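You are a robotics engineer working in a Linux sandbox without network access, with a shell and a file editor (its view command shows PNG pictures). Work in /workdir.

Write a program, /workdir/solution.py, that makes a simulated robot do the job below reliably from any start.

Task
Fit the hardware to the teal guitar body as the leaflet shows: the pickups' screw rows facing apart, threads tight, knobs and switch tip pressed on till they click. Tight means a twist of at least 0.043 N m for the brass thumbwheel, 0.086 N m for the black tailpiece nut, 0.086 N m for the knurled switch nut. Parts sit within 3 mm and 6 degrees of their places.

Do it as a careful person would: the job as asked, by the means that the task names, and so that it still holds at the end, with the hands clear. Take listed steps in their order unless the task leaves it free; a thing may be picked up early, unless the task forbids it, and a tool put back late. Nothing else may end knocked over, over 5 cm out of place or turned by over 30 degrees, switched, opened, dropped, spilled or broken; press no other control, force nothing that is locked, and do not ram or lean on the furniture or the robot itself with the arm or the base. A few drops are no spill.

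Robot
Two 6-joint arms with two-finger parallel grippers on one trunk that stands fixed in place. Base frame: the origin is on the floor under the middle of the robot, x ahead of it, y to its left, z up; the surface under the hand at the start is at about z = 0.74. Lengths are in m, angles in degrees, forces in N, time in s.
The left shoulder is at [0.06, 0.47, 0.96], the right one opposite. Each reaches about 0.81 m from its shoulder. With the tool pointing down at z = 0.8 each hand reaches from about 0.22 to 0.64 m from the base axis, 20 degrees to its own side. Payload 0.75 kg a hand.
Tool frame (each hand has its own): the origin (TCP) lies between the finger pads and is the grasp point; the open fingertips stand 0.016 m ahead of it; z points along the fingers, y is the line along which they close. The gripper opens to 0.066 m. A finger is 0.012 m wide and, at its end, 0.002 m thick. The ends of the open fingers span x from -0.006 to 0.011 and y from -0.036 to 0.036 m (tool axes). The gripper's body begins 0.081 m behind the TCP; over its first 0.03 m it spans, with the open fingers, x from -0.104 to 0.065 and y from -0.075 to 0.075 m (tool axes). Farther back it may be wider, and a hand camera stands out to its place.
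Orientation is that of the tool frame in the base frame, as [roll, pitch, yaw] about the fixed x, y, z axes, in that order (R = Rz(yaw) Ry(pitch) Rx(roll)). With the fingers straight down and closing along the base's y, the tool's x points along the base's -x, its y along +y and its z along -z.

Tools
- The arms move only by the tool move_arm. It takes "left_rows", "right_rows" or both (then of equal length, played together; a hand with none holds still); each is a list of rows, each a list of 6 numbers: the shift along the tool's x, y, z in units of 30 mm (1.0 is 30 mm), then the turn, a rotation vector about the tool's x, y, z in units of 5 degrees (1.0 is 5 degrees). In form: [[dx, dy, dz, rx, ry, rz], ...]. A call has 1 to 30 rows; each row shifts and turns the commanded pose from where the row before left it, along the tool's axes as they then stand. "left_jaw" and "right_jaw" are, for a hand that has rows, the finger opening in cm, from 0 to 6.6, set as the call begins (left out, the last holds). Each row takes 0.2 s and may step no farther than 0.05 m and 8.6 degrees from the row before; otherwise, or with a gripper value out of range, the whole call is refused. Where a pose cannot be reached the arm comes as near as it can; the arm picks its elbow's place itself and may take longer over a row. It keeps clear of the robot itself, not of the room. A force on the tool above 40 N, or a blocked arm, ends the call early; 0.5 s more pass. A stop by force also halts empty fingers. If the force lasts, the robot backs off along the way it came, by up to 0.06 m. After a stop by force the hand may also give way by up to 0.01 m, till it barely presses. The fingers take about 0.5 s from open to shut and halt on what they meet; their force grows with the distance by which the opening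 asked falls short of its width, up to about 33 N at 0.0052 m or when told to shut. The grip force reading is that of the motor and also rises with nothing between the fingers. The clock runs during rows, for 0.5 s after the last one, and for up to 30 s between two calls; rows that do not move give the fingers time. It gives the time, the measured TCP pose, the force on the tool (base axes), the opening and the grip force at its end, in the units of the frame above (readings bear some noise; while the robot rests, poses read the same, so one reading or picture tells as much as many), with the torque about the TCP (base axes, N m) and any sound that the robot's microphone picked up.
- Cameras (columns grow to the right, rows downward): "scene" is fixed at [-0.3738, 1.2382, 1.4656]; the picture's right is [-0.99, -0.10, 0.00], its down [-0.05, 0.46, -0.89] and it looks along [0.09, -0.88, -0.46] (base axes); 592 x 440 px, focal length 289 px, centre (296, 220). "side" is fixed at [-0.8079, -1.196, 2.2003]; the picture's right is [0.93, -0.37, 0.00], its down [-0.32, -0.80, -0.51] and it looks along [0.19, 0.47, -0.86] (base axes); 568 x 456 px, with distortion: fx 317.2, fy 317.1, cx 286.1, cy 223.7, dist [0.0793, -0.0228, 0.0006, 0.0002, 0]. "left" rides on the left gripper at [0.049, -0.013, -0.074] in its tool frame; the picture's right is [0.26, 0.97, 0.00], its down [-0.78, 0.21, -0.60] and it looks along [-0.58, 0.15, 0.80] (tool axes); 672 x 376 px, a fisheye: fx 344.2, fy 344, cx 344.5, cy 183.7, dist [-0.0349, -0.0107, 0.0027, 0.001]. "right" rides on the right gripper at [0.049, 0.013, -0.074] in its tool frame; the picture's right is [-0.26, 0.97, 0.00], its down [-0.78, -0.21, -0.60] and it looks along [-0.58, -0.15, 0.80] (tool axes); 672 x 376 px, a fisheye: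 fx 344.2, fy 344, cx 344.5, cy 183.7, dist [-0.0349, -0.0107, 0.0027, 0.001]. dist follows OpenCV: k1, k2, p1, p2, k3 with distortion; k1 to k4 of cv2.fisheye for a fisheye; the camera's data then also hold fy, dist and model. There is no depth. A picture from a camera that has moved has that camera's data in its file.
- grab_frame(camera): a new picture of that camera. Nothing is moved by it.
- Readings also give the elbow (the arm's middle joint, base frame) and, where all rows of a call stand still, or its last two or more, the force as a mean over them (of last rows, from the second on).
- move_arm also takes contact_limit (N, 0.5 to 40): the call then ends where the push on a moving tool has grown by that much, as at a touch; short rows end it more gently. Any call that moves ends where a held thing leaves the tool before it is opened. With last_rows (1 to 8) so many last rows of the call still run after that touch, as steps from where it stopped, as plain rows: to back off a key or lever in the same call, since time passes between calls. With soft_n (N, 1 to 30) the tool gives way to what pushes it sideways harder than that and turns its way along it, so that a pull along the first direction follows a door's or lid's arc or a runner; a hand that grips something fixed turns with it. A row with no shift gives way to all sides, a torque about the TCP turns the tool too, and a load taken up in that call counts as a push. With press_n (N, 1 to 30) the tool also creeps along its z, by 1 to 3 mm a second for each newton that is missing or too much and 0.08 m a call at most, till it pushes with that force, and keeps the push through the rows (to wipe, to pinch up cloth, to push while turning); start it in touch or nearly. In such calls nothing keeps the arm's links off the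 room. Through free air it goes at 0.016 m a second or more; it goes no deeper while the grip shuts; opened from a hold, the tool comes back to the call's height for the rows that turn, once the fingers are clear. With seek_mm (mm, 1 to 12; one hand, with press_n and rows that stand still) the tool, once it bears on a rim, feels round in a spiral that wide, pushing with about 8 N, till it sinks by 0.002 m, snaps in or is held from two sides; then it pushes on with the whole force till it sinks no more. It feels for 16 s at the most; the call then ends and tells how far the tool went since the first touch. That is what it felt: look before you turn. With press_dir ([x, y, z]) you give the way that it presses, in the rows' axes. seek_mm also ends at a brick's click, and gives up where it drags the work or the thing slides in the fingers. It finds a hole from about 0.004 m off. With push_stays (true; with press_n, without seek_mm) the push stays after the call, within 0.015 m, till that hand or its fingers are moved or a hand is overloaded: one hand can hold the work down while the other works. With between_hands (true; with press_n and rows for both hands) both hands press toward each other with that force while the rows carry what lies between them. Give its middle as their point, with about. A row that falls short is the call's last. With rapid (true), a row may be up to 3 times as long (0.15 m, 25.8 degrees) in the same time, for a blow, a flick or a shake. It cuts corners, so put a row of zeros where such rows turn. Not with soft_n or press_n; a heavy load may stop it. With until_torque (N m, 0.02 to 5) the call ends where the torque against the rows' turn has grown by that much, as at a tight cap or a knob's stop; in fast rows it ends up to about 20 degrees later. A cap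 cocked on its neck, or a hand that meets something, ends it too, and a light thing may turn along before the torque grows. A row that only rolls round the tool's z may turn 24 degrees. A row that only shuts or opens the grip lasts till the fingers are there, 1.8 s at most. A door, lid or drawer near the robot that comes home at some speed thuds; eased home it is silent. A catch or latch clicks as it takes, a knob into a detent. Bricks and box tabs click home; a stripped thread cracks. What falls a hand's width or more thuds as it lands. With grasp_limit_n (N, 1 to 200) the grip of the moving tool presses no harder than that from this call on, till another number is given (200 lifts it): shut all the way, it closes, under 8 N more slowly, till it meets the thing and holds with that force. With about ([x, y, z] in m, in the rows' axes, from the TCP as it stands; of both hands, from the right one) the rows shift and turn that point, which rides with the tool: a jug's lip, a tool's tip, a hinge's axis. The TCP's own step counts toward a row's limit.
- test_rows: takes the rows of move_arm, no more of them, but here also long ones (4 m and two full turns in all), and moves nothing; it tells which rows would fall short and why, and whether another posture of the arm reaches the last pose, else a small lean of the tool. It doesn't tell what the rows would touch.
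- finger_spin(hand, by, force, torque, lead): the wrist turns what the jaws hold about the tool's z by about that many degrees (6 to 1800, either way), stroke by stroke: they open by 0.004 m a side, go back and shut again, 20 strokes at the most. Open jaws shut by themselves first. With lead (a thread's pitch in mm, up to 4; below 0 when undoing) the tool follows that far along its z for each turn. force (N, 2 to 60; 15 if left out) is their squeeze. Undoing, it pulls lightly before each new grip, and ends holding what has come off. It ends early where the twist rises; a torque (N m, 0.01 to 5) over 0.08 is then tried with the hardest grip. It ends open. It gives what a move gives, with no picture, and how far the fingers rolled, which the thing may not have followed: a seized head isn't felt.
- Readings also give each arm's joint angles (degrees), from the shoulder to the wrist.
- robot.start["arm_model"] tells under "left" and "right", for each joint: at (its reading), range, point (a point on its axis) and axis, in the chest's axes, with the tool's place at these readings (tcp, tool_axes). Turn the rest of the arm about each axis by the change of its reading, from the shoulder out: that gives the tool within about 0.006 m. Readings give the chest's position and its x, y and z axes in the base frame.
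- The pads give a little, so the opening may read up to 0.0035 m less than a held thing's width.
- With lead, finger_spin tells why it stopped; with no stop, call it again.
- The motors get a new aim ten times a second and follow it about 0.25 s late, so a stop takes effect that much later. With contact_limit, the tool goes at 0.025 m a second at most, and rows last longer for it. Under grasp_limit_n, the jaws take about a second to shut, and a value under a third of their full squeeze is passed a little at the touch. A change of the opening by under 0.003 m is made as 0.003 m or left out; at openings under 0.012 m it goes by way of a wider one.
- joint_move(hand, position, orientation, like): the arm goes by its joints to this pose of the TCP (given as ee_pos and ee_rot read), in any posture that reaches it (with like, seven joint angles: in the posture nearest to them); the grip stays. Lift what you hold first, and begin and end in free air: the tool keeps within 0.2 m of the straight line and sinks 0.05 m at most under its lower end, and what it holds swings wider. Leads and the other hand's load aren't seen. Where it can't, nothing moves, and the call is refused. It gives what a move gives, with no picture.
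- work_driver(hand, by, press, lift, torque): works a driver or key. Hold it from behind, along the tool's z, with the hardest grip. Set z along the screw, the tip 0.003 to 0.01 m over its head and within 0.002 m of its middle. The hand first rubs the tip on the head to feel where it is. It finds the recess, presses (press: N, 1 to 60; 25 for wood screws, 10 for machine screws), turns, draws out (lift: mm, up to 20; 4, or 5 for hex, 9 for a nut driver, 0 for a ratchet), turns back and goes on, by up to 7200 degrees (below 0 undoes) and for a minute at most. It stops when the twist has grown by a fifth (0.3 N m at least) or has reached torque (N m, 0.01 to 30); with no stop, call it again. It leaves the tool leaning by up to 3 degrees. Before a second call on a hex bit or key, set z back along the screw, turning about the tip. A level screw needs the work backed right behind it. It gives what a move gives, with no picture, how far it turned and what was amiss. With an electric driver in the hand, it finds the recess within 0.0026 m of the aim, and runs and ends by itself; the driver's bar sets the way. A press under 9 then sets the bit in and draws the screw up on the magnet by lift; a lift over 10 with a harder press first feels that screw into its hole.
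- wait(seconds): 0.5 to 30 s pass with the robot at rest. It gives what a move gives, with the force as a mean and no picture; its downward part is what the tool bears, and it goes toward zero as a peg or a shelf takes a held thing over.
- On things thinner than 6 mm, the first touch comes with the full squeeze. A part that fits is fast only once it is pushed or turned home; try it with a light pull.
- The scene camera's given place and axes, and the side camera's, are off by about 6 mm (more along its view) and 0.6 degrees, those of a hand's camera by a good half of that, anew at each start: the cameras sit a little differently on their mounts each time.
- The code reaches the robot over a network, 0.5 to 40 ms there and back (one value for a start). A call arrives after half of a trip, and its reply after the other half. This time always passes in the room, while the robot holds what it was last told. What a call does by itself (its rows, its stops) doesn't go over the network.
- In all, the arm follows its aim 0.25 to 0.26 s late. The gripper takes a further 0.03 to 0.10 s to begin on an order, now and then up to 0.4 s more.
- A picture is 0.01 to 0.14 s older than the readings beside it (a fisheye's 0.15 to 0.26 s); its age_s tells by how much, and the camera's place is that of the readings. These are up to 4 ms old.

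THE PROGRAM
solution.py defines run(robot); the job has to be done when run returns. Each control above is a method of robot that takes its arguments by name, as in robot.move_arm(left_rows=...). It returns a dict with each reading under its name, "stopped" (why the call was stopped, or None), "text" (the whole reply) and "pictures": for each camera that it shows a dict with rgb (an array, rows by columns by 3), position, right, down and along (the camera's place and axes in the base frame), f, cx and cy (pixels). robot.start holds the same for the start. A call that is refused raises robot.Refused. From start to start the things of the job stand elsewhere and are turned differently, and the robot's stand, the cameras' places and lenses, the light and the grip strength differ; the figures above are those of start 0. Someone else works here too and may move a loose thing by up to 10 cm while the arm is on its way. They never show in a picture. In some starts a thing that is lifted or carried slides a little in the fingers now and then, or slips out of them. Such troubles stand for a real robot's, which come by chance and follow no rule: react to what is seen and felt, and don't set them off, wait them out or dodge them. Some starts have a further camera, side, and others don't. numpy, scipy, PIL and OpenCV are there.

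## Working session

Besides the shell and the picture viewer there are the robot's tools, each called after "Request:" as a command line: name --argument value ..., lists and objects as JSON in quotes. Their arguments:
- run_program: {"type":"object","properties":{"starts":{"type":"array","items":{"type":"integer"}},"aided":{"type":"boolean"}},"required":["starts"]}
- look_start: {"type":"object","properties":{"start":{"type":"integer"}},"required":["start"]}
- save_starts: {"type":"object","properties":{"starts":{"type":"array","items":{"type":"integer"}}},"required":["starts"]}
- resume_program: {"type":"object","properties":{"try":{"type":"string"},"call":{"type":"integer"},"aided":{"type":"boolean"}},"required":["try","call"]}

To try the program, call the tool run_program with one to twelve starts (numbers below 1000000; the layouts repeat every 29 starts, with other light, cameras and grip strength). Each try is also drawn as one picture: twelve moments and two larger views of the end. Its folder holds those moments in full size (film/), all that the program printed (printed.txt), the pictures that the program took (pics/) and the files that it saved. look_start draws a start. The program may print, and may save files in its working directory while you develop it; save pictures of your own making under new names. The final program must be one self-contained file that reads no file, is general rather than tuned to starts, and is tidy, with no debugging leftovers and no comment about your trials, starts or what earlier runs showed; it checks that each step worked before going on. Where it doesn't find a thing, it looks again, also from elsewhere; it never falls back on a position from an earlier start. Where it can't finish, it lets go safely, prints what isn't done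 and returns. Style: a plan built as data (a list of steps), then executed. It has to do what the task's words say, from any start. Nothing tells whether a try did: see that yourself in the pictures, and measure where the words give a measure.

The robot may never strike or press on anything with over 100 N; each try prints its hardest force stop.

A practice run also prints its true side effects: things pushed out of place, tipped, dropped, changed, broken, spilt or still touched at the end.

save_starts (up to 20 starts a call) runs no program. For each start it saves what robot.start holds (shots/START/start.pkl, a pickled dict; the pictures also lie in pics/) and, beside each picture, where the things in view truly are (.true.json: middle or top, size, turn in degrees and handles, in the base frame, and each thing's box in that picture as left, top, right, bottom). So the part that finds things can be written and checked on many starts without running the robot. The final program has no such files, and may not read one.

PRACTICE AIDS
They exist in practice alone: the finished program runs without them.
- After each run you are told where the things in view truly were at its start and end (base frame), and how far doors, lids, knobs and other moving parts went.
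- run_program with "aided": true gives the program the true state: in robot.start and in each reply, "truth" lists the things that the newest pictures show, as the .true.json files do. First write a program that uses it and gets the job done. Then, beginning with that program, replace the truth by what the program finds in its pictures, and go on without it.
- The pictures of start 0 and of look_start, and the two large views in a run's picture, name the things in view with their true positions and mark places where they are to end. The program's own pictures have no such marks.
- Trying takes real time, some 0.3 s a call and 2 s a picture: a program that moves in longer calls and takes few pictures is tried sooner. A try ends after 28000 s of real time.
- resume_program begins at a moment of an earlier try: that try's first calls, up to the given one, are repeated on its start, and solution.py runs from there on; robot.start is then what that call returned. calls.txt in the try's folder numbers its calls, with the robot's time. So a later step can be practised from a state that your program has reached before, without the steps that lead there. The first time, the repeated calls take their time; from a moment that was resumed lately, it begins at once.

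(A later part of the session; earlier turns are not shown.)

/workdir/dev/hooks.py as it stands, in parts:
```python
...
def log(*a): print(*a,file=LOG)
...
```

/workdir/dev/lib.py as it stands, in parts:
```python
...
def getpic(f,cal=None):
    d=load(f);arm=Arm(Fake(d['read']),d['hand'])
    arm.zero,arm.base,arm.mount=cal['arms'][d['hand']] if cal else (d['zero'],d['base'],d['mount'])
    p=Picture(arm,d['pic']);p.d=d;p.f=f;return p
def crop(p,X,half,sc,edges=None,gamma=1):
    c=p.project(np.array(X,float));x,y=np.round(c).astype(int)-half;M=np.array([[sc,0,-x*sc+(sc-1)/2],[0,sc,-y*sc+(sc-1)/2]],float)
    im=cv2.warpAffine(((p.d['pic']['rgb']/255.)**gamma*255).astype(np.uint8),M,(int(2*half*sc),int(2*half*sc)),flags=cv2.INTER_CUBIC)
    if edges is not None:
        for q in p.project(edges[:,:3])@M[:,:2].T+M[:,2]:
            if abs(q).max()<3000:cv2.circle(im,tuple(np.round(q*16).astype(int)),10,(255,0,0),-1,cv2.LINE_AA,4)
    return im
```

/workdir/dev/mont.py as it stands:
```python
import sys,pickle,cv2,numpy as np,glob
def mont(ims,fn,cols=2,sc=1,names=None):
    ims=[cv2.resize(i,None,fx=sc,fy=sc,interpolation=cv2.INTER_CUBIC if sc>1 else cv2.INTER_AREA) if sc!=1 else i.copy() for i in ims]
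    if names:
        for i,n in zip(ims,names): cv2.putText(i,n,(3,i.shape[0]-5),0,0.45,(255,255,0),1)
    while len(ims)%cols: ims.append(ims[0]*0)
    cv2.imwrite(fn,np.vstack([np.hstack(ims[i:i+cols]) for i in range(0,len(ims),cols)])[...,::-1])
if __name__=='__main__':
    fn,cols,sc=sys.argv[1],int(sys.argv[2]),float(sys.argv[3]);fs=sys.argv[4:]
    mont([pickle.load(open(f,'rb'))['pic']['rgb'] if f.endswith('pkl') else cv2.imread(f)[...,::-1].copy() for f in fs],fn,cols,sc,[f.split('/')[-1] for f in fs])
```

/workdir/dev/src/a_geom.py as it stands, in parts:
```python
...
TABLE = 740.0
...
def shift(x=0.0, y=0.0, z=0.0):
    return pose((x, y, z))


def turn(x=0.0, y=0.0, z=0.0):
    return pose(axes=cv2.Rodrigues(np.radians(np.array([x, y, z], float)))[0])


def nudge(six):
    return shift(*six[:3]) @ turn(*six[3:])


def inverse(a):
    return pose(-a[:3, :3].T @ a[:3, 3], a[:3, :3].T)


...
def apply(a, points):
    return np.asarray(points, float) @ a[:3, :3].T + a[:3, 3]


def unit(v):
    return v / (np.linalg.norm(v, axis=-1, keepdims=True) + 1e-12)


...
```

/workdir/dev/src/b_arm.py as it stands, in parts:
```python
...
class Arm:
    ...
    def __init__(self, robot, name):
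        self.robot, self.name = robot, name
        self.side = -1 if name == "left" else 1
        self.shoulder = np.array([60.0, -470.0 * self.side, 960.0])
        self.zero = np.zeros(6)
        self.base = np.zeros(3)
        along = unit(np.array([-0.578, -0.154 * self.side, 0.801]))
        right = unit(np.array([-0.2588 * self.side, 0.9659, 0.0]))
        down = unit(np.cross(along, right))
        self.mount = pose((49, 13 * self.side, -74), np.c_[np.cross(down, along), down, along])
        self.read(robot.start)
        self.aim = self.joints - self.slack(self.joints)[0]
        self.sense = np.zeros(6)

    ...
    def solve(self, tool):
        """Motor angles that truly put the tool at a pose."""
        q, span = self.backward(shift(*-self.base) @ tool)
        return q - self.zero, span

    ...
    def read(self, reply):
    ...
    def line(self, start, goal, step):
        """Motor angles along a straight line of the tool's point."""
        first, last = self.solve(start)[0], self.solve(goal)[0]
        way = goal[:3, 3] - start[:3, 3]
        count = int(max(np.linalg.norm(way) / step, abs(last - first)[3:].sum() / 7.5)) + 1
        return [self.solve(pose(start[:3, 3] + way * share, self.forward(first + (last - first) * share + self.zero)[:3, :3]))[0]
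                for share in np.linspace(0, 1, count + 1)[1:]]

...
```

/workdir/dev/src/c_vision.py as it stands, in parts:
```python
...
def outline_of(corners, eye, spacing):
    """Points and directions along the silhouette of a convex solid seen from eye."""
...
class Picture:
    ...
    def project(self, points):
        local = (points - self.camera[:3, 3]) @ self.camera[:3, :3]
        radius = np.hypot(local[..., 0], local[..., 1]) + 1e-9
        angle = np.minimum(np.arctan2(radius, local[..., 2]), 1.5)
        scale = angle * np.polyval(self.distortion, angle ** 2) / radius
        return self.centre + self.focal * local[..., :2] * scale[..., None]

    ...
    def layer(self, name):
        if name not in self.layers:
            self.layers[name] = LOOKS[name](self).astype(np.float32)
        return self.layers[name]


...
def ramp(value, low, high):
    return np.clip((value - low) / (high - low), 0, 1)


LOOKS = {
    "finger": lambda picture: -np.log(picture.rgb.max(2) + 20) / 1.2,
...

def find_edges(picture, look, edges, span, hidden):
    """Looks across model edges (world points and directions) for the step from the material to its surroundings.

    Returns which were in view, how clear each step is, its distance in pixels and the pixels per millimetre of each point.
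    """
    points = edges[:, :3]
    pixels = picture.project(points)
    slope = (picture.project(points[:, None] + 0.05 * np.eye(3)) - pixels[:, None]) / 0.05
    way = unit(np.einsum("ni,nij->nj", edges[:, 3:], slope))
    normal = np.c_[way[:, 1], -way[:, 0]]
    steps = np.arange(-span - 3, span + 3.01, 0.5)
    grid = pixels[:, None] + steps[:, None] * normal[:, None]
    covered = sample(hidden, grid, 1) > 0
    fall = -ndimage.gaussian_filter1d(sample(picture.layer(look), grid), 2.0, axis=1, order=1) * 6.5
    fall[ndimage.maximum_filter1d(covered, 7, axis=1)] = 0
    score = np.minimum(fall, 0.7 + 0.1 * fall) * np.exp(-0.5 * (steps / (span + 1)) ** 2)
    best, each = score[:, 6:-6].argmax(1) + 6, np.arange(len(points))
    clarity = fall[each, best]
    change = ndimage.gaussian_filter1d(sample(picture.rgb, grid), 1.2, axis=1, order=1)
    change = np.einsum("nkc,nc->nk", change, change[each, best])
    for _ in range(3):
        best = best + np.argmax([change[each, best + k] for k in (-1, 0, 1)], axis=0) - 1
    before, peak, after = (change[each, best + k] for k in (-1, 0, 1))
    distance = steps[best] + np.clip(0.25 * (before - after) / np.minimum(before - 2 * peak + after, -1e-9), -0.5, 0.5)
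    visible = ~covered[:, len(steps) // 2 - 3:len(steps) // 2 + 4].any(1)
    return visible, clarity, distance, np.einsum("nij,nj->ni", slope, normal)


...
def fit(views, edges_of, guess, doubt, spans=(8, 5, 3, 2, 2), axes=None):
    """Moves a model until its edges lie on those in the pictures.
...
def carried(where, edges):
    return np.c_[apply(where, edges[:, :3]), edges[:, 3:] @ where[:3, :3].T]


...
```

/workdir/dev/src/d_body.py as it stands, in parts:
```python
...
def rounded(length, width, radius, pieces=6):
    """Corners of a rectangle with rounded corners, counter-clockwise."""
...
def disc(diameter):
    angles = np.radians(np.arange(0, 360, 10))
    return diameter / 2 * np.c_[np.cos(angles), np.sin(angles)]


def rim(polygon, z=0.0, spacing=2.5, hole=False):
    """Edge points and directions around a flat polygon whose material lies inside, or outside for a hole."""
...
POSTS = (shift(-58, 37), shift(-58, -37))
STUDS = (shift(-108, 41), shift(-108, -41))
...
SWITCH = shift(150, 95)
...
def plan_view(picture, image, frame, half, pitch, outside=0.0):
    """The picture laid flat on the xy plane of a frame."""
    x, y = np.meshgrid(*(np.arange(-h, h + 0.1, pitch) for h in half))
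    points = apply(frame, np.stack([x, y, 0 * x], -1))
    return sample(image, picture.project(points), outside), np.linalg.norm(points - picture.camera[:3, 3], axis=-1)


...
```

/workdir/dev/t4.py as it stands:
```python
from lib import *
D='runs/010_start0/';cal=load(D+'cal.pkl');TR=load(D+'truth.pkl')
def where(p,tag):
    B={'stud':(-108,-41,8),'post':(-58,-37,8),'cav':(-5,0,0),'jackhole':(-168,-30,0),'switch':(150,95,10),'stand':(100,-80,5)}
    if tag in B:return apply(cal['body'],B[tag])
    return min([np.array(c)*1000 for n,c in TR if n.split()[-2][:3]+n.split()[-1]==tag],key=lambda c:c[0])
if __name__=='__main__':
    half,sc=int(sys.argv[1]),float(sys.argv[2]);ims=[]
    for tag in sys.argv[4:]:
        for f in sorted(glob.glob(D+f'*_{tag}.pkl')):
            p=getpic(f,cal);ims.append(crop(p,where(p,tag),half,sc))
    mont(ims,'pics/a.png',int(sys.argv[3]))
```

View /workdir/pics/b.png

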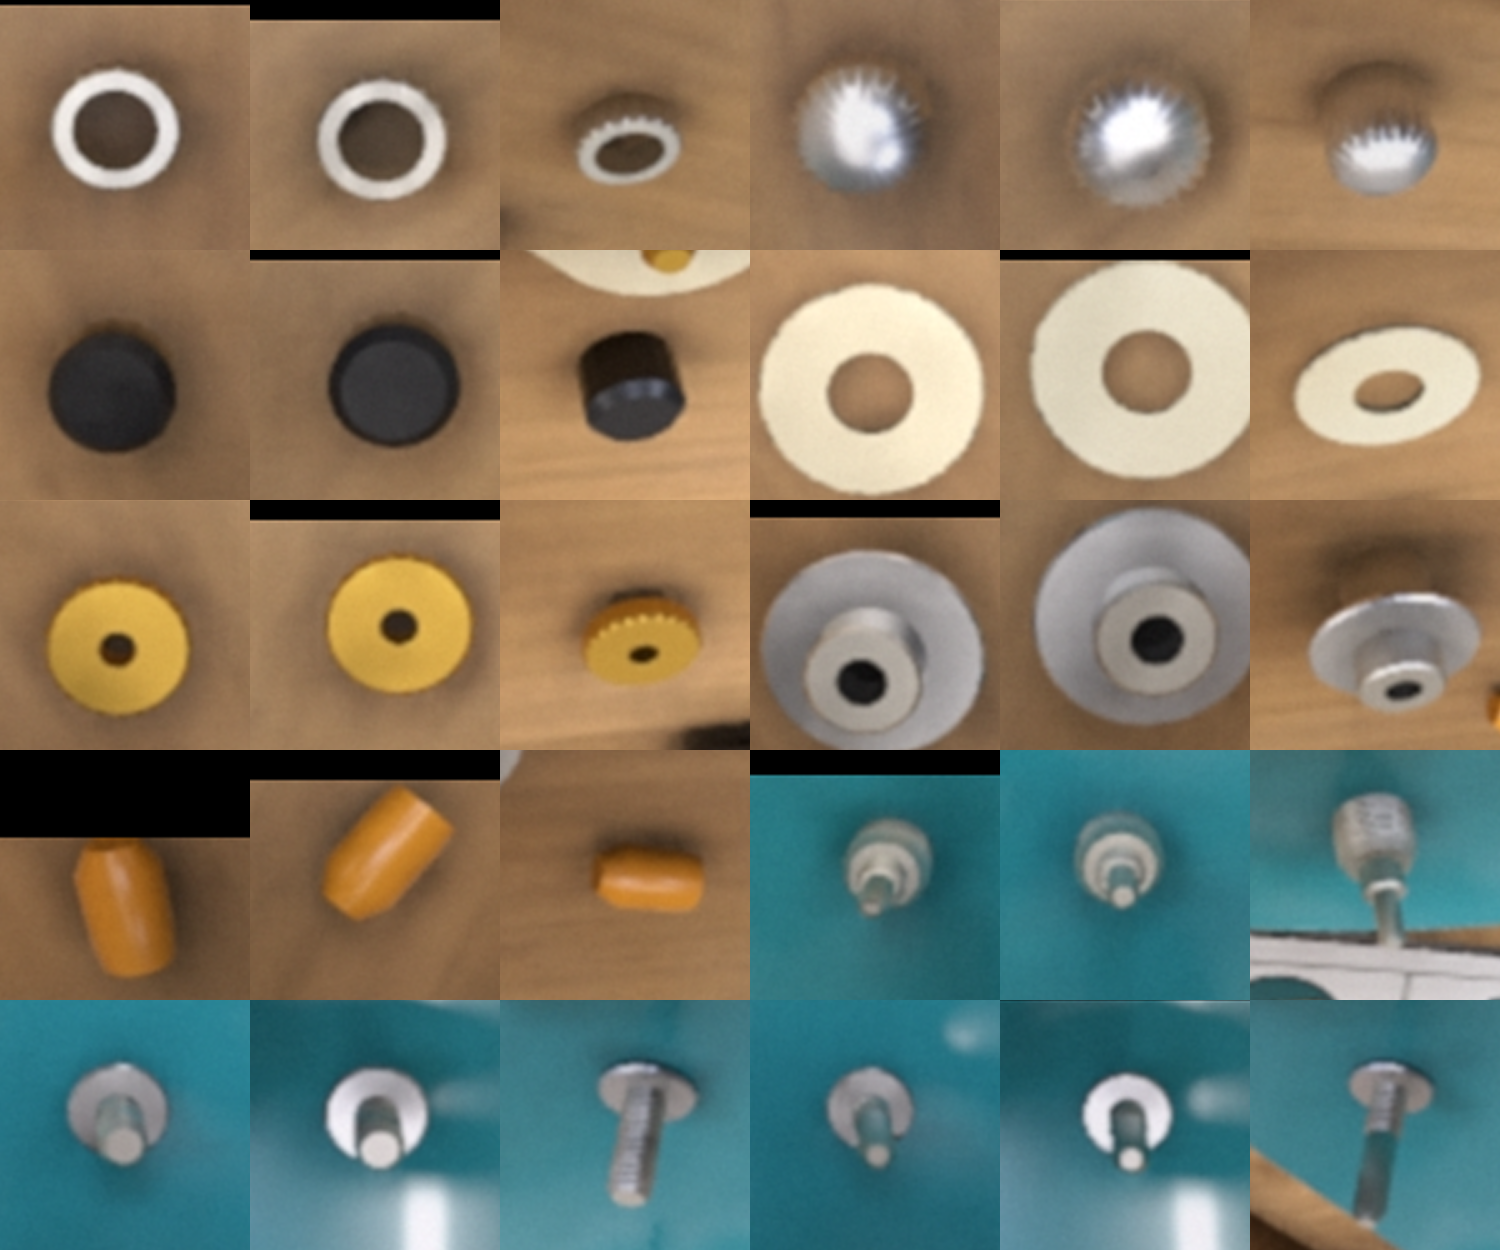

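View /workdir/pics/a.png

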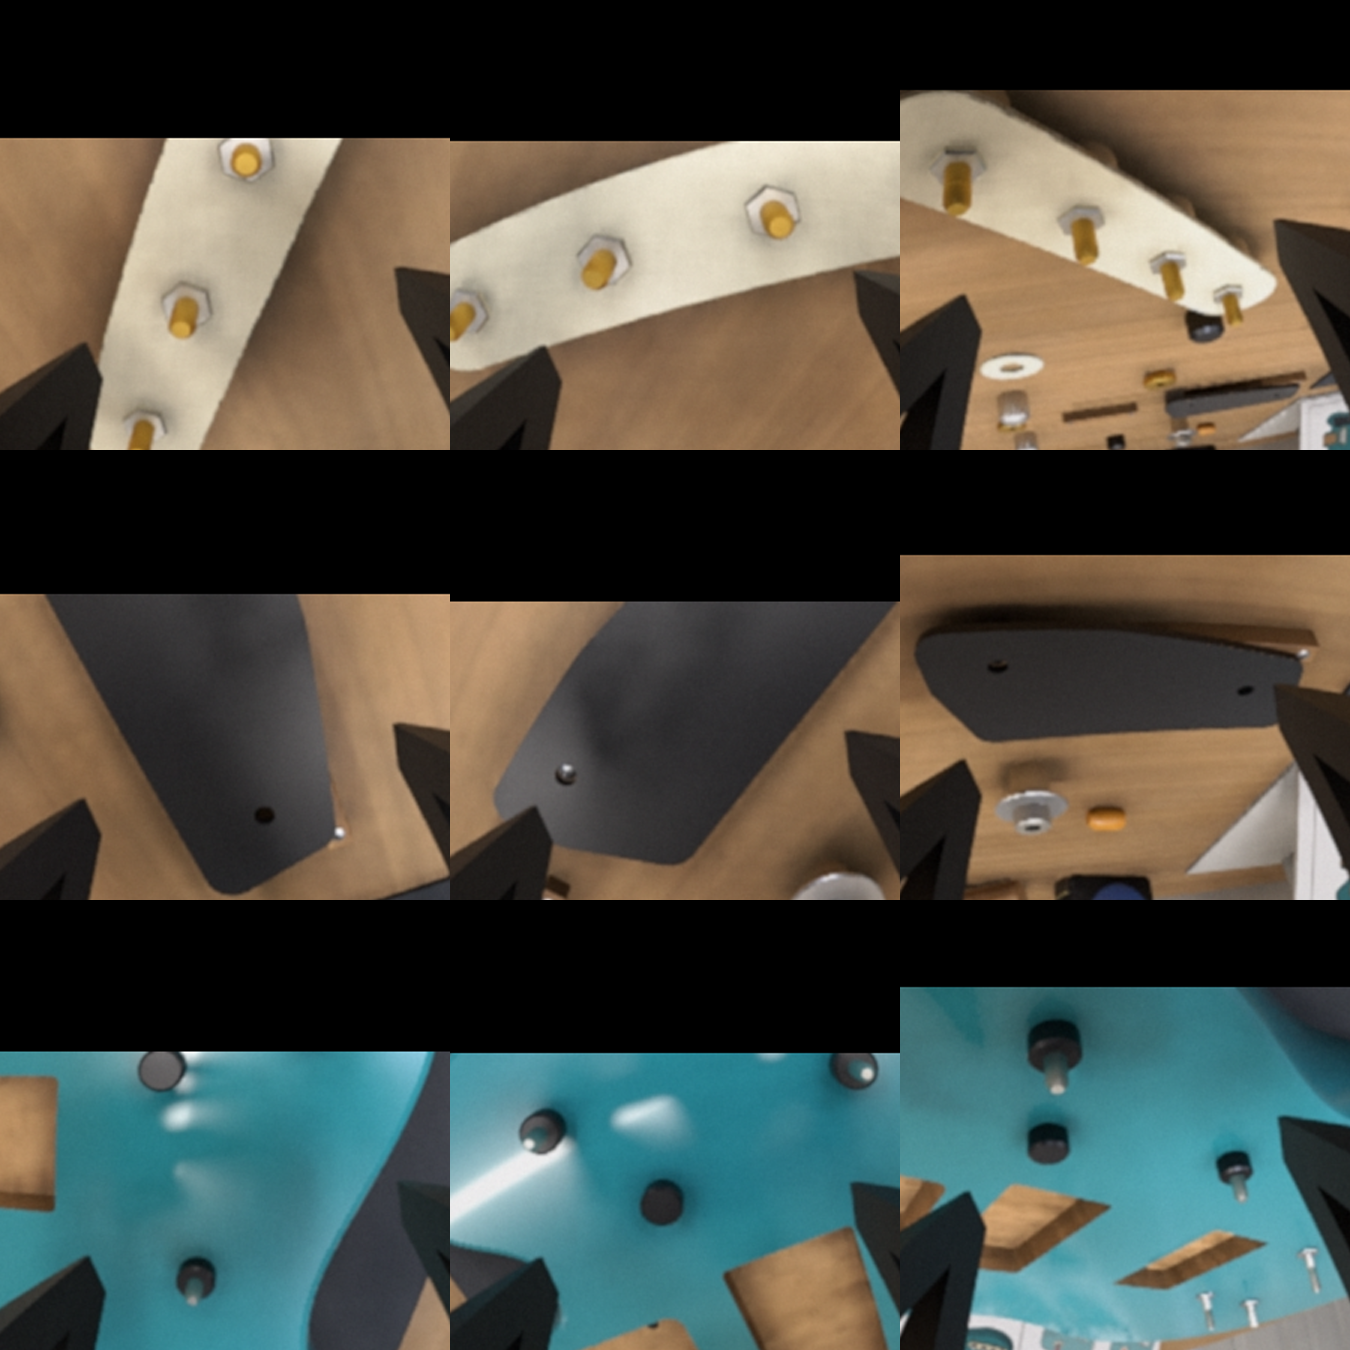

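```bash
cd /workdir; python3 - <<'E'
import cv2,numpy as np,sys
sys.path.insert(0,'dev')
from mont import mont
ims=[];rows=[]
for s in range(32):
    for h in ('left','right'):
        im=cv2.imread(f'shots/{s}/pics/000_{h}.png')[...,::-1];f=cv2.GaussianBlur(im.astype(np.float32),(0,0),2);r,g,b=f.transpose(2,0,1)
        w=(r-b>.2*r)&(r>g)&(g>b)&(r>90);t=(g-r>.3*g)&(g>70)
        noise=np.median(abs(im[...,1].astype(np.float32)-cv2.medianBlur(im[...,1].copy(),3))[w]+0.) if w.sum() else 0
        hf=(im[...,1]-cv2.GaussianBlur(im[...,1].astype(np.float32),(0,0),1))[cv2.erode(w.astype(np.uint8),np.ones((9,9)))>0]
        rows.append((s,h[0],np.median(f[w],0).round(),np.median(f[t],0).round() if t.sum() else 0,hf.std().round(1)))
        if h=='right':ims.append(im.copy())
for a,b in zip(rows[::2],rows[1::2]):print(*a,'|',*b[1:])
mont(ims[:30],'pics/a.png',6,.36,[str(i) for i in range(30)])
E
```

```text
0 l [163. 127.  94.] [ 69. 146. 160.] 1.5 | r [178. 140. 101.] [ 66. 157. 169.] 1.7
1 l [245. 188. 128.] [108. 211. 208.] 3.3 | r [222. 174. 120.] [ 89. 188. 190.] 2.2
2 l [188. 152. 114.] [ 82. 174. 189.] 2.3 | r [202. 162. 122.] [ 80. 181. 197.] 2.1
3 l [163. 129.  93.] [ 69. 150. 162.] 3.4 | r [168. 130.  88.] [ 64. 148. 150.] 4.1
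4 l [165. 134.  97.] [ 66. 151. 163.] 1.7 | r [200. 157. 109.] [ 85. 181. 188.] 2.9
5 l [200. 165. 119.] [ 90. 193. 204.] 1.6 | r [245. 195. 138.] [ 92. 200. 204.] 2.6
6 l [223. 171. 123.] [109. 212. 219.] 2.3 | r [246. 194. 139.] [ 97. 201. 203.] 2.4
7 l [215. 163. 114.] [ 94. 186. 189.] 2.8 | r [195. 149. 102.] [ 68. 155. 157.] 3.4
8 l [208. 165. 115.] [ 89. 185. 190.] 2.2 | r [197. 151. 105.] [ 84. 177. 183.] 2.2
9 l [183. 151. 111.] [ 76. 171. 187.] 1.4 | r [207. 166. 119.] [ 73. 174. 183.] 3.5
10 l [218. 180. 134.] [ 97. 211. 227.] 2.9 | r [247. 185. 131.] [ 93. 190. 193.] 4.2
11 l [204. 158. 111.] [ 89. 183. 189.] 2.2 | r [187. 141.  98.] [ 69. 157. 165.] 3.4
12 l [239. 201. 148.] [108. 227. 238.] 2.0 | r [220. 172. 121.] [ 88. 188. 192.] 4.1
13 l [189. 155. 105.] [ 83. 184. 188.] 2.8 | r [202. 158. 109.] [ 71. 161. 161.] 2.8
14 l [195. 146. 101.] [ 81. 163. 167.] 5.2 | r [197. 151. 106.] [ 75. 159. 163.] 3.4
15 l [174. 139.  98.] [ 73. 156. 165.] 3.1 | r [205. 162. 114.] [ 75. 176. 184.] 2.8
16 l [179. 135.  91.] [ 78. 158. 156.] 2.6 | r [201. 155. 103.] [ 76. 167. 164.] 2.0
17 l [201. 159. 109.] [ 84. 177. 181.] 2.0 | r [204. 160. 108.] [ 79. 177. 176.] 2.3
18 l [194. 150. 106.] [ 86. 173. 180.] 2.9 | r [171. 130.  89.] [ 65. 150. 155.] 3.9
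19 l [206. 165. 122.] [ 95. 196. 207.] 2.0 | r [239. 189. 142.] [ 89. 198. 208.] 2.2
20 l [185. 147. 102.] [ 85. 178. 186.] 3.2 | r [209. 163. 111.] [ 78. 176. 179.] 3.8
21 l [216. 174. 123.] [ 92. 194. 203.] 2.2 | r [195. 149. 103.] [ 80. 166. 169.] 3.9
22 l [198. 150. 103.] [ 87. 172. 172.] 2.4 | r [184. 140.  93.] [ 72. 153. 151.] 4.4
23 l [199. 152. 108.] [ 88. 176. 183.] 2.4 | r [192. 154. 109.] [ 69. 162. 171.] 2.5
24 l [179. 143. 102.] [ 79. 173. 184.] 2.3 | r [186. 145. 103.] [ 74. 164. 175.] 2.9
25 l [157. 124.  85.] [ 66. 141. 146.] 2.7 | r [219. 171. 119.] [ 83. 181. 185.] 4.0
26 l [200. 164. 115.] [ 86. 191. 199.] 3.4 | r [184. 148. 101.] [ 77. 171. 177.] 1.8
27 l [224. 179. 128.] [104. 211. 218.] 2.6 | r [241. 200. 145.] [ 93. 209. 213.] 3.0
28 l [151. 120.  82.] [ 63. 136. 140.] 3.7 | r [207. 161. 110.] [ 84. 181. 188.] 2.8
29 l [184. 144.  99.] [ 81. 167. 172.] 2.5 | r [224. 178. 127.] [ 87. 191. 202.] 3.2
30 l [243. 185. 131.] [110. 212. 215.] 3.1 | r [207. 159. 109.] [ 89. 184. 187.] 4.5
31 l [182. 148. 110.] [ 82. 174. 191.] 2.5 | r [196. 162. 125.] [ 71. 171. 191.] 2.3
```

View /workdir/pics/a.png

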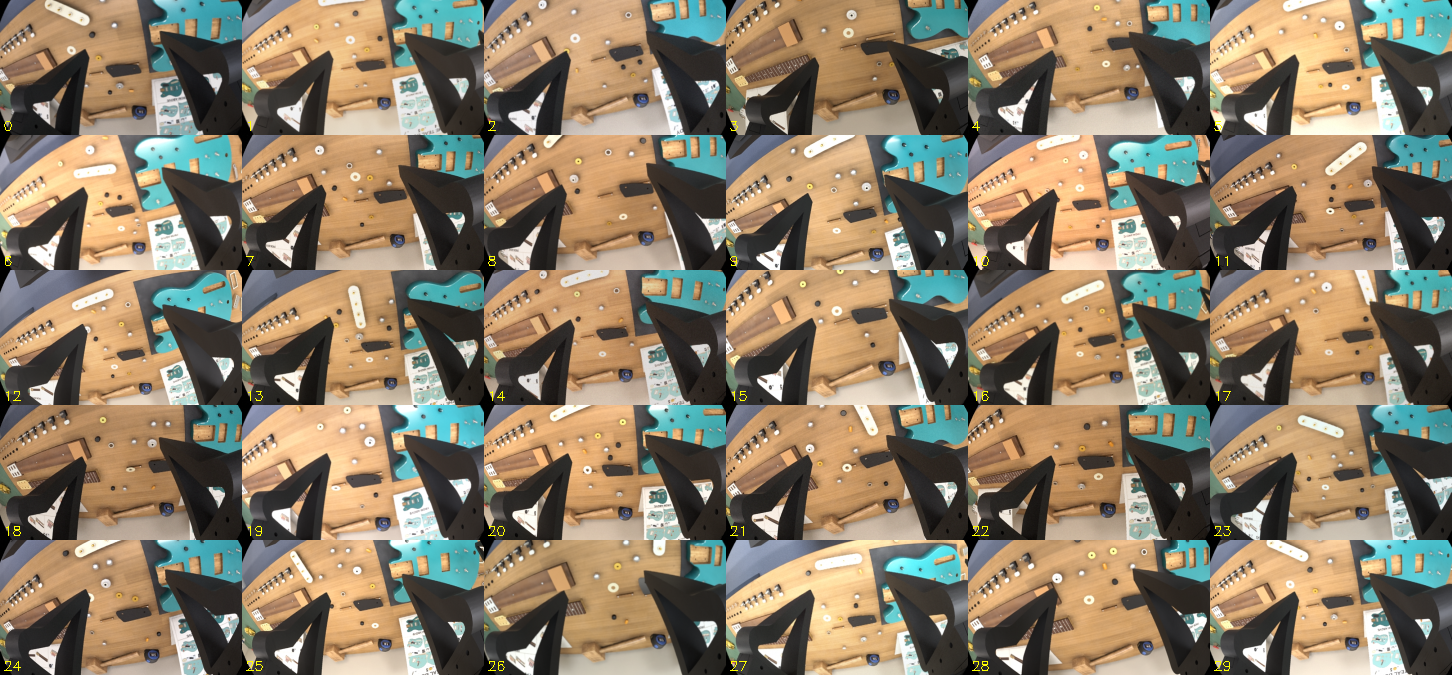

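```bash
cd /workdir; cat > dev/t5.py <<'E'
from t4 import *
def frame(tag):
    n,c=min([k for k in TR if k[0].split()[-2][:3]+k[0].split()[-1]==tag],key=lambda k:k[1][0]);return shift(c[0]*1000,c[1]*1000,TR[n,c]['foot_top_z'][0]*1000)@turn(z=TR[n,c]['yaw'])
def flat(f,F,half,pitch=.2):
    p=getpic(f,cal);im=plan_view(p,p.d['pic']['rgb'].astype(np.float32),F,np.array(half),pitch)[0].astype(np.uint8);o=im.copy()
    for k in range(-100,101,10):
        a=int(round((k+half[0])/pitch));cv2.line(o,(a,0),(a,999),(255,0,0) if k else (0,0,255));a=int(round((k+half[1])/pitch));cv2.line(o,(0,a),(1999,a),(255,0,0) if k else (0,0,255))
    return cv2.addWeighted(im,.75,o,.25,0)[::-1].copy()
if __name__=='__main__':
    rows=[]
    for tag,z,r in (('covpickup',23.5,90),('sixbridge',12,90),('chrtailpiece',9,90)):
        rows.append(np.hstack([flat(f,frame(tag)@shift(z=z)@turn(z=r),(54,24 if 'pick' in tag else 14),.22) for f in sorted(glob.glob(D+f'*_{tag}.pkl'))]))
    for tag,z,half in (('blapickguard',3,(67,34)),('conpanel',17,(84,22))):
        rows.append(np.hstack([flat(f,frame(tag)@shift(z=z),half,half[0]/54*.22) for f in sorted(glob.glob(D+f'*_{tag}.pkl'))]))
    w=min(r.shape[1] for r in rows);cv2.imwrite('pics/a.png',np.vstack([r[:,:w] for r in rows])[...,::-1])
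E
python3 dev/t5.py
```

```text
(no output)
```

View /workdir/pics/a.png

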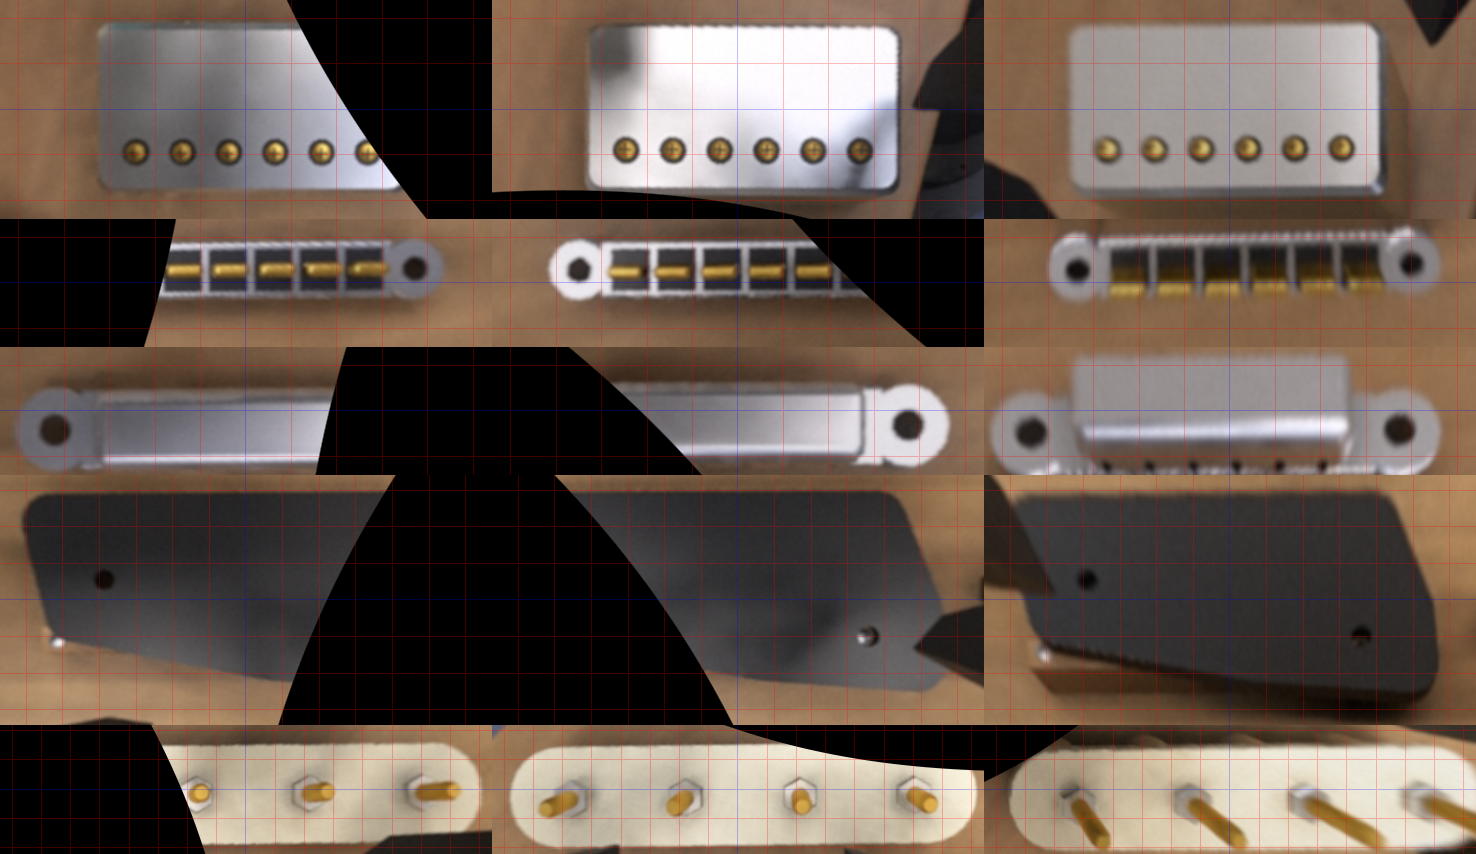

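```bash
cd /workdir; python3 - <<'E'
s=open('dev/src/c_vision.py').read()
a=s.index('LOOKS = {');b=s.index('def find_edges')
s=s[:a]+'''def neutral(rgb):
    return ramp((rgb.min(2) + 4) / (rgb.max(2) + 4), 0.6, 0.8)


# How much each pixel looks like a material; colours are scaled so that the table reads as WOOD.
WOOD = np.array([190.0, 149.0, 105.0])
LOOKS = {
    "finger": lambda rgb: -np.log(rgb.max(2) + 20) / 1.2,
    "bare": lambda rgb: (rgb @ [1, -0.5, -0.5]) / 70,
    "pale": lambda rgb: neutral(rgb) * ramp(rgb.max(2), 50, 95),
    "black": lambda rgb: np.maximum(ramp(rgb.max(2), 80, 45), neutral(rgb) * ramp(rgb.max(2), 160, 110)),
    "gold": lambda rgb: ramp((rgb[..., 2] + 4) / (rgb[..., 1] + 4), 0.68, 0.52) * ramp(rgb[..., 0], 45, 85),
    "bright": lambda rgb: np.log(rgb.min(2) + 20) / 0.7,
}


'''+s[b:]
s=s.replace("LOOKS[name](self).astype","LOOKS[name](self.rgb * self.arm.tint).astype")
open('dev/src/c_vision.py','w').write(s)
s=open('dev/src/b_arm.py').read()
s=s.replace("        self.base = np.zeros(3)\n","        self.base = np.zeros(3)\n        self.tint = np.ones(3)\n")
open('dev/src/b_arm.py','w').write(s)
E
cat > dev/t6.py <<'E'
from t5 import *
def stack(*levels): return np.vstack([np.c_[p,np.full(len(p),z)] for p,z in levels])
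def lathe(*prof): return stack(*[(disc(d),z) for d,z in prof])
def R(look,poly,z,hole=False,sp=1.5): return look,rim(poly,z,sp,hole)
def S(look,V): return look,V
def smooth(P,r):
    out=[]
    for a,b,c in zip(np.roll(P,1,0),P,np.roll(P,-1,0)):
        u,v=b+unit(a-b)*r,b+unit(c-b)*r;t=np.linspace(0,1,5)[:,None];out.append(u*(1-t)**2+2*t*(1-t)*b+v*t*t)
    return np.vstack(out)
def dumb(w,d,h,l):
    a=np.radians(np.arange(-50,231,10));e=np.c_[d/2*np.cos(a),h+d/2*np.sin(a)];e=np.vstack([[w/2,l],e,[-w/2,l]]);return np.vstack([e,-e])
MOD={
'covpickup':(dict(w=37,l=69,r=3,z=23,sx=9.5,sp=10.4,sd=6),lambda w,l,r,z,sx,sp,sd:[R('pale',rounded(w,l,r),z)]+[R('bright',disc(sd)+[sx,sp*k],z,True) for k in np.arange(6)-2.5]),
'picring':(dict(w=49,l=81,r=4,z=8,iw=39.5,il=71.5,ir=1),lambda w,l,r,z,iw,il,ir:[R('bright',rounded(w,l,r),z),R('bright',rounded(iw,il,ir),z,True)]),
'sixbridge':(dict(w=12.5,d=13.6,h=37,l=31.5,z=9,hd=5.2,sz=14,sp=10.4),lambda w,d,h,l,z,hd,sz,sp:[R('pale',dumb(w,d,h,l),z)]+[R('bright',disc(hd)+[0,h*k],z,True) for k in(-1,1)]+[S('gold',stack((rounded(2.6,8,.3)+[0,sp*k],sz),(rounded(3,8,.3)+[0,sp*k],sz-2))) for k in np.arange(6)-2.5]),
'chrtailpiece':(dict(w=17,d=19,h=41,l=33,z=8,hd=6.8,bw=15,bl=60,bz=14),lambda w,d,h,l,z,hd,bw,bl,bz:[R('pale',dumb(w,d,h,l),z)]+[R('bright',disc(hd)+[0,h*k],z,True) for k in(-1,1)]+[R('pale',rounded(bw,bl,1),bz)]),
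'conpanel':(dict(w=34,l=158,z=17,sp=39,sd=6,sz=32,sb=20),lambda w,l,z,sp,sd,sz,sb:[R('bright',rounded(l,w,w/2),z,sp=3)]+[S('gold',lathe((sd,sb),(sd,sz-.5),(sd-1,sz))+[sp*k,0,0]) for k in np.arange(4)-1.5]),
'swinut':(dict(d=18.6,hd=12.6,z=7),lambda d,hd,z:[R('pale',disc(d),z),R('pale',disc(hd),z,True)]),
'domknob':(dict(d=19,z0=14,d1=14,z1=17.6,z=19),lambda d,z0,d1,z1,z:[S('pale',lathe((d,z0),(d1,z1),(3,z)))]),
'tainut':(dict(d=18,z0=11.5,d1=15,z=13.5,zb=0),lambda d,z0,d1,z,zb:[S('black',lathe((d,zb),(d,z0),(d1,z)))]),
'swiplate':(dict(d=34,hd=13.4,z=2),lambda d,hd,z:[R('bright',disc(d),z),R('bright',disc(hd),z,True)]),
'brathumbwheel':(dict(d=21,z0=3,z=8,hd=5),lambda d,z0,z,hd:[S('gold',lathe((d,z0),(d,z))),R('gold',disc(hd),z,True)]),
'outjack':(dict(d=30,z=17,cd=15,cz=26,hd=6.4),lambda d,z,cd,cz,hd:[R('pale',disc(d),z),R('bright',disc(hd),cz,True),R('pale',disc(cd),cz)]),
'switip':(dict(d0=10,d=12,za=5,zb=13,d1=7,z=18),lambda d0,d,za,zb,d1,z:[S('gold',lathe((d0,0),(d,za),(d,zb),(d1,z)))]),
'blapickguard':(dict(x0=-62,y0=29,x1=43,y1=29,x2=56,y2=-2,x3=57,y3=-26,x4=4,y4=-22,x5=-52,y5=-11,r=6,z=3,ax=-38,ay=5.5,bx=36,by=-10,hd=5.4),lambda x0,y0,x1,y1,x2,y2,x3,y3,x4,y4,x5,y5,r,z,ax,ay,bx,by,hd:[S('black',stack(*[(smooth(np.array([(x0,y0),(x1,y1),(x2,y2),(x3,y3),(x4,y4),(x5,y5)]),r),k) for k in(0,z)])),R('bright',disc(hd)+[ax,ay],z,True),R('bright',disc(hd)+[bx,by],z,True)]),
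'stud':(dict(d=14.1,z=1.1,td=6,tz=19),lambda d,z,td,tz:[R('bare',disc(d),z),R('bright',disc(td),tz,sp=.7)]),
'post':(dict(d=12.2,z=1,td=3.4,tz=22),lambda d,z,td,tz:[R('bare',disc(d),z),R('bright',disc(td),tz,sp=.7)]),
'switch':(dict(d=12,z=9,td=3,tz=24),lambda d,z,td,tz:[S('bare',lathe((d,0),(d,z))),R('bright',disc(td),tz,sp=.7)]),
'stand':(dict(ax=55,ay=-78,bx=130,by=-93,cx=113,cy=-63,d=10,z=5,td=3,tz=14),lambda ax,ay,bx,by,cx,cy,d,z,td,tz:[S('black',lathe((d,0),(d,z))+[x,y,0]) for x,y in((ax,ay),(bx,by),(cx,cy))]+[R('bright',disc(td)+[x,y],tz,sp=.7) for x,y in((ax,ay),(bx,by))]),
}
def feats(F,T,p,sp=.006):
    return [(l,carried(T,V) if V.shape[1]==6 else outline_of(apply(T,V),p.camera[:3,3],sp)) for l,V in F]
def normal(p,E):
    u=p.project(E[:,:3]);w=unit(p.project(E[:,:3]+.05*E[:,3:])-u);return u,np.c_[w[:,1],-w[:,0]]
def run(tag,files=None,T=None,flip=0,zs=.3):
    m,fn=MOD[tag];keys=list(m);v0=np.array([m[k] for k in keys],float);P=[getpic(f,cal) for f in files or sorted(glob.glob(D+f'*_{tag}.pkl'))];B={'stud':STUDS[1],'post':POSTS[1],'switch':SWITCH,'stand':np.eye(4)}
    for p in P:p.arm.tint=WOOD/[165,128,94]
    sd=np.array([3,3,zs,.05,.05,2])
    if tag in B:
        T=cal['body']@B[tag];sd=np.array([1,1,.01,.01,.01,.01]) if tag=='switch' else np.ones(6)*.01
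        for p in P:f=fit([(p,p.hidden)],body_edges,cal['body'],(1,1,.6,.1,.1,.2));p.camera=cal['body']@inverse(f.pose)@p.camera
    elif T is None:T=frame(tag)
    if tag=='switip':T=shift(T[0,3],T[1,3],TABLE+6)@turn(z=flip)@turn(y=90)@shift(z=-9);sd=np.array([.3,3,3,15,2,.1])
    if tag=='blapickguard':T=fit([(p,p.hidden) for p in P],lambda w,p:feats(fn(**m),w,p),T,sd,(14,10,6)).pose;sd[[0,1,5]]=.01
    x=np.zeros(6+len(keys)+3*len(P));n=len(keys)
    def st(x,i): return fn(*(v0+x[6:6+n])),shift(*x[6+n+3*i:9+n+3*i])@T@nudge(x[:6])
    for it,span in enumerate((14,10,6,4,3,2,2)):
        obs=[]
        for i,p in enumerate(P):
            for j,(l,E) in enumerate(feats(*st(x,i),p)):
                vis,cl,d,_=find_edges(p,l,E,span,p.hidden);u,nn=normal(p,E);g=vis&(cl>.2)
                if g.any():obs.append((i,j,(u+nn*d[:,None])[g]))
        def res(x):
            Fs=[[normal(p,E) for l,E in feats(*st(x,i),p,.002)] for i,p in enumerate(P)];r=[]
            for i,j,o in obs:
                u,nn=Fs[i][j];k=((o[:,None]-u)**2).sum(2).argmin(1);r.append(((o-u[k])*nn[k]).sum(1))
            return np.r_[np.concatenate(r)/2,x[:6]/sd*.3,x[6:6+n]/(.15 if it<2 else 2)*.3,x[6+n:]/(.1 if tag in B else .35)*.3]
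        def jac(x): r0=res(x);return np.array([(res(x+e*.05)-r0)/.05 for e in np.eye(len(x))]).T
        for _ in range(2):
            r=res(x);J=jac(x);w=1/(1+(r/(span/10))**2);w[-len(x):]=1;x-=np.linalg.solve(J.T@(J*w[:,None]),J.T@(w*r))
    print(tag,'res %.2f'%(2*np.median(abs(r))),'pose',x[:6],' '.join(f'{k}={a:.2f}' for k,a in zip(keys,v0+x[6:6+n])),'views',x[6+n:].round(1))
    big=tag in('covpickup','picring','sixbridge','chrtailpiece','conpanel','blapickguard','stand')
    return [crop(p,st(x,i)[1][:3,3]+[0,0,8] if tag!='stand' else apply(T,[100,-80,5]),125 if big else 50,1 if big else 2.5,np.vstack([E for l,E in feats(*st(x,i),p,.012)])) for i,p in enumerate(P)]
if __name__=='__main__':
    mont([im for tag in sys.argv[1:] for im in (run(tag) if tag!='switip' else run(tag,flip=90)+run(tag,flip=-90))],'pics/a.png',6)
E
time python3 dev/t6.py covpickup picring sixbridge chrtailpiece conpanel blapickguard swinut domknob tainut swiplate brathumbwheel outjack switip stud post switch stand
```

```text
covpickup res 0.30 pose [ 0.16  0.9  -0.    0.06  0.02 -0.15] w=37.29 l=69.45 r=3.69 z=22.97 sx=8.72 sp=10.35 sd=5.86 views [-0.4 -0.8 -1.2 -0.4  0.   0.1  0.7  0.7  1.1]
picring res 0.10 pose [-1.24 -2.19  0.02  0.1  -0.    0.06] w=49.39 l=81.25 r=4.26 z=8.82 iw=38.82 il=70.79 ir=2.06 views [-0.1 -0.4 -0.5 -0.  -0.1  0.1  0.1  0.5  0.5]
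sixbridge res 0.68 pose [-2.63  1.78  0.01 -0.02 -0.01  0.42] w=12.43 d=13.49 h=36.88 l=31.60 z=9.86 hd=5.23 sz=13.77 sp=10.60 views [-0.2 -0.1 -0.2 -0.1 -1.1 -0.5  0.2  1.4  0.8]
chrtailpiece res 0.42 pose [ 3.31 -1.58  0.07 -0.02  0.04  0.42] w=16.42 d=17.60 h=37.80 l=31.48 z=12.39 hd=6.50 bw=16.41 bl=62.10 bz=12.59 views [-0.2  0.4 -0.2  0.7  0.1 -0.4 -0.3 -0.4  0.7]
conpanel res 0.21 pose [ 1.93 -1.63  0.04  0.01  0.01  0.65] w=33.79 l=157.13 z=18.39 sp=37.65 sd=5.70 sz=31.49 sb=21.34 views [-0.2 -0.5 -0.8  0.1  0.3  0.5  0.2  0.2  0.3]
blapickguard res 0.12 pose [-0.   -0.   -0.11 -0.   -0.04 -0.  ] x0=-63.19 y0=29.21 x1=43.78 y1=29.25 x2=56.80 y2=-3.88 x3=56.18 y3=-26.10 x4=6.18 y4=-22.36 x5=-53.77 y5=-10.39 r=6.12 z=2.85 ax=-38.66 ay=5.48 bx=36.10 by=-10.51 hd=5.23 views [-0.  -0.1 -0.5 -0.   0.2  0.3 -0.1 -0.  -0. ]
swinut res 0.12 pose [ 1.08  0.87  0.02  0.   -0.    0.35] d=17.90 hd=12.22 z=8.05 views [-0.  -0.6 -0.4  0.1  0.3  0.1 -0.1  0.4  0.3]
domknob res 0.50 pose [2.61 0.16 0.02 0.   0.   0.23] d=16.55 z0=14.46 d1=14.56 z1=17.71 z=19.00 views [-0.3 -0.7 -0.5  0.5  0.1  0.3 -0.2  0.6  0.2]
tainut res 0.38 pose [-1.83  2.13  0.1   0.    0.    0.12] d=17.48 z0=9.43 d1=13.53 z=14.69 zb=1.99 views [ 0.2  0.6  0.1  0.1 -0.7  0.2 -0.2  0.  -0.2]
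swiplate res 0.18 pose [-1.77  2.11  0.01  0.01 -0.    0.6 ] d=33.23 hd=12.78 z=2.54 views [-0.2 -0.3 -0.6  0.2  0.2 -0.1 -0.   0.   0.7]
brathumbwheel res 0.18 pose [-2.12  2.27  0.05 -0.01 -0.    0.76] d=19.81 z0=3.76 z=8.57 hd=4.83 views [-0.4 -0.5 -0.2  0.2  0.3 -0.   0.2  0.2  0.3]
outjack res 0.24 pose [-3.23  0.82 -0.04  0.01  0.01 -0.2 ] d=29.74 z=16.20 cd=14.17 cz=25.09 hd=6.11 views [-0.1  0.1  0.1  0.2  0.  -0.1 -0.1 -0.1  0. ]
switip res 0.22 pose [-0.01  1.72  3.51 14.04 -2.05 -0.  ] d0=6.74 d=11.23 za=4.15 zb=12.99 d1=9.74 z=17.70 views [ 1.  -0.1  0.7 -0.7  0.1 -0.8 -0.2  0.1  0.2]
switip res 0.22 pose [-0.15  2.81 -2.72 13.88  1.75 -0.  ] d0=9.95 d=11.30 za=5.12 zb=13.70 d1=6.52 z=17.79 views [ 0.9 -0.   0.7 -0.8 -0.  -0.8 -0.1  0.1  0.3]
stud res 0.25 pose [ 0. -0. -0.  0. -0. -0.] d=13.46 z=1.57 td=4.51 tz=17.89 views [-0.1 -0.  -0.  -0.1  0.  -0.   0.   0.   0. ]
post res 0.20 pose [ 0. -0.  0.  0. -0.  0.] d=11.62 z=1.16 td=2.55 tz=21.92 views [-0.1  0.  -0.  -0.1 -0.   0.  -0.  -0.1  0. ]
switch res 0.65 pose [ 0.26 -1.27  0.   -0.   -0.   -0.  ] d=11.20 z=8.19 td=2.24 tz=22.12 views [-0.  -0.1 -0.  -0.1  0.1 -0.   0.1  0.   0.2]
stand res 0.22 pose [-0.   -0.    0.   -0.   -0.01 -0.  ] ax=54.55 ay=-77.79 bx=130.11 by=-93.86 cx=111.92 cy=-62.68 d=10.71 z=5.80 td=2.57 tz=14.46 views [-0.1  0.  -0.  -0.  -0.2  0.1  0.1  0.2  0.2]
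real	0m48.276s
user	0m48.003s
sys	0m0.416s
```

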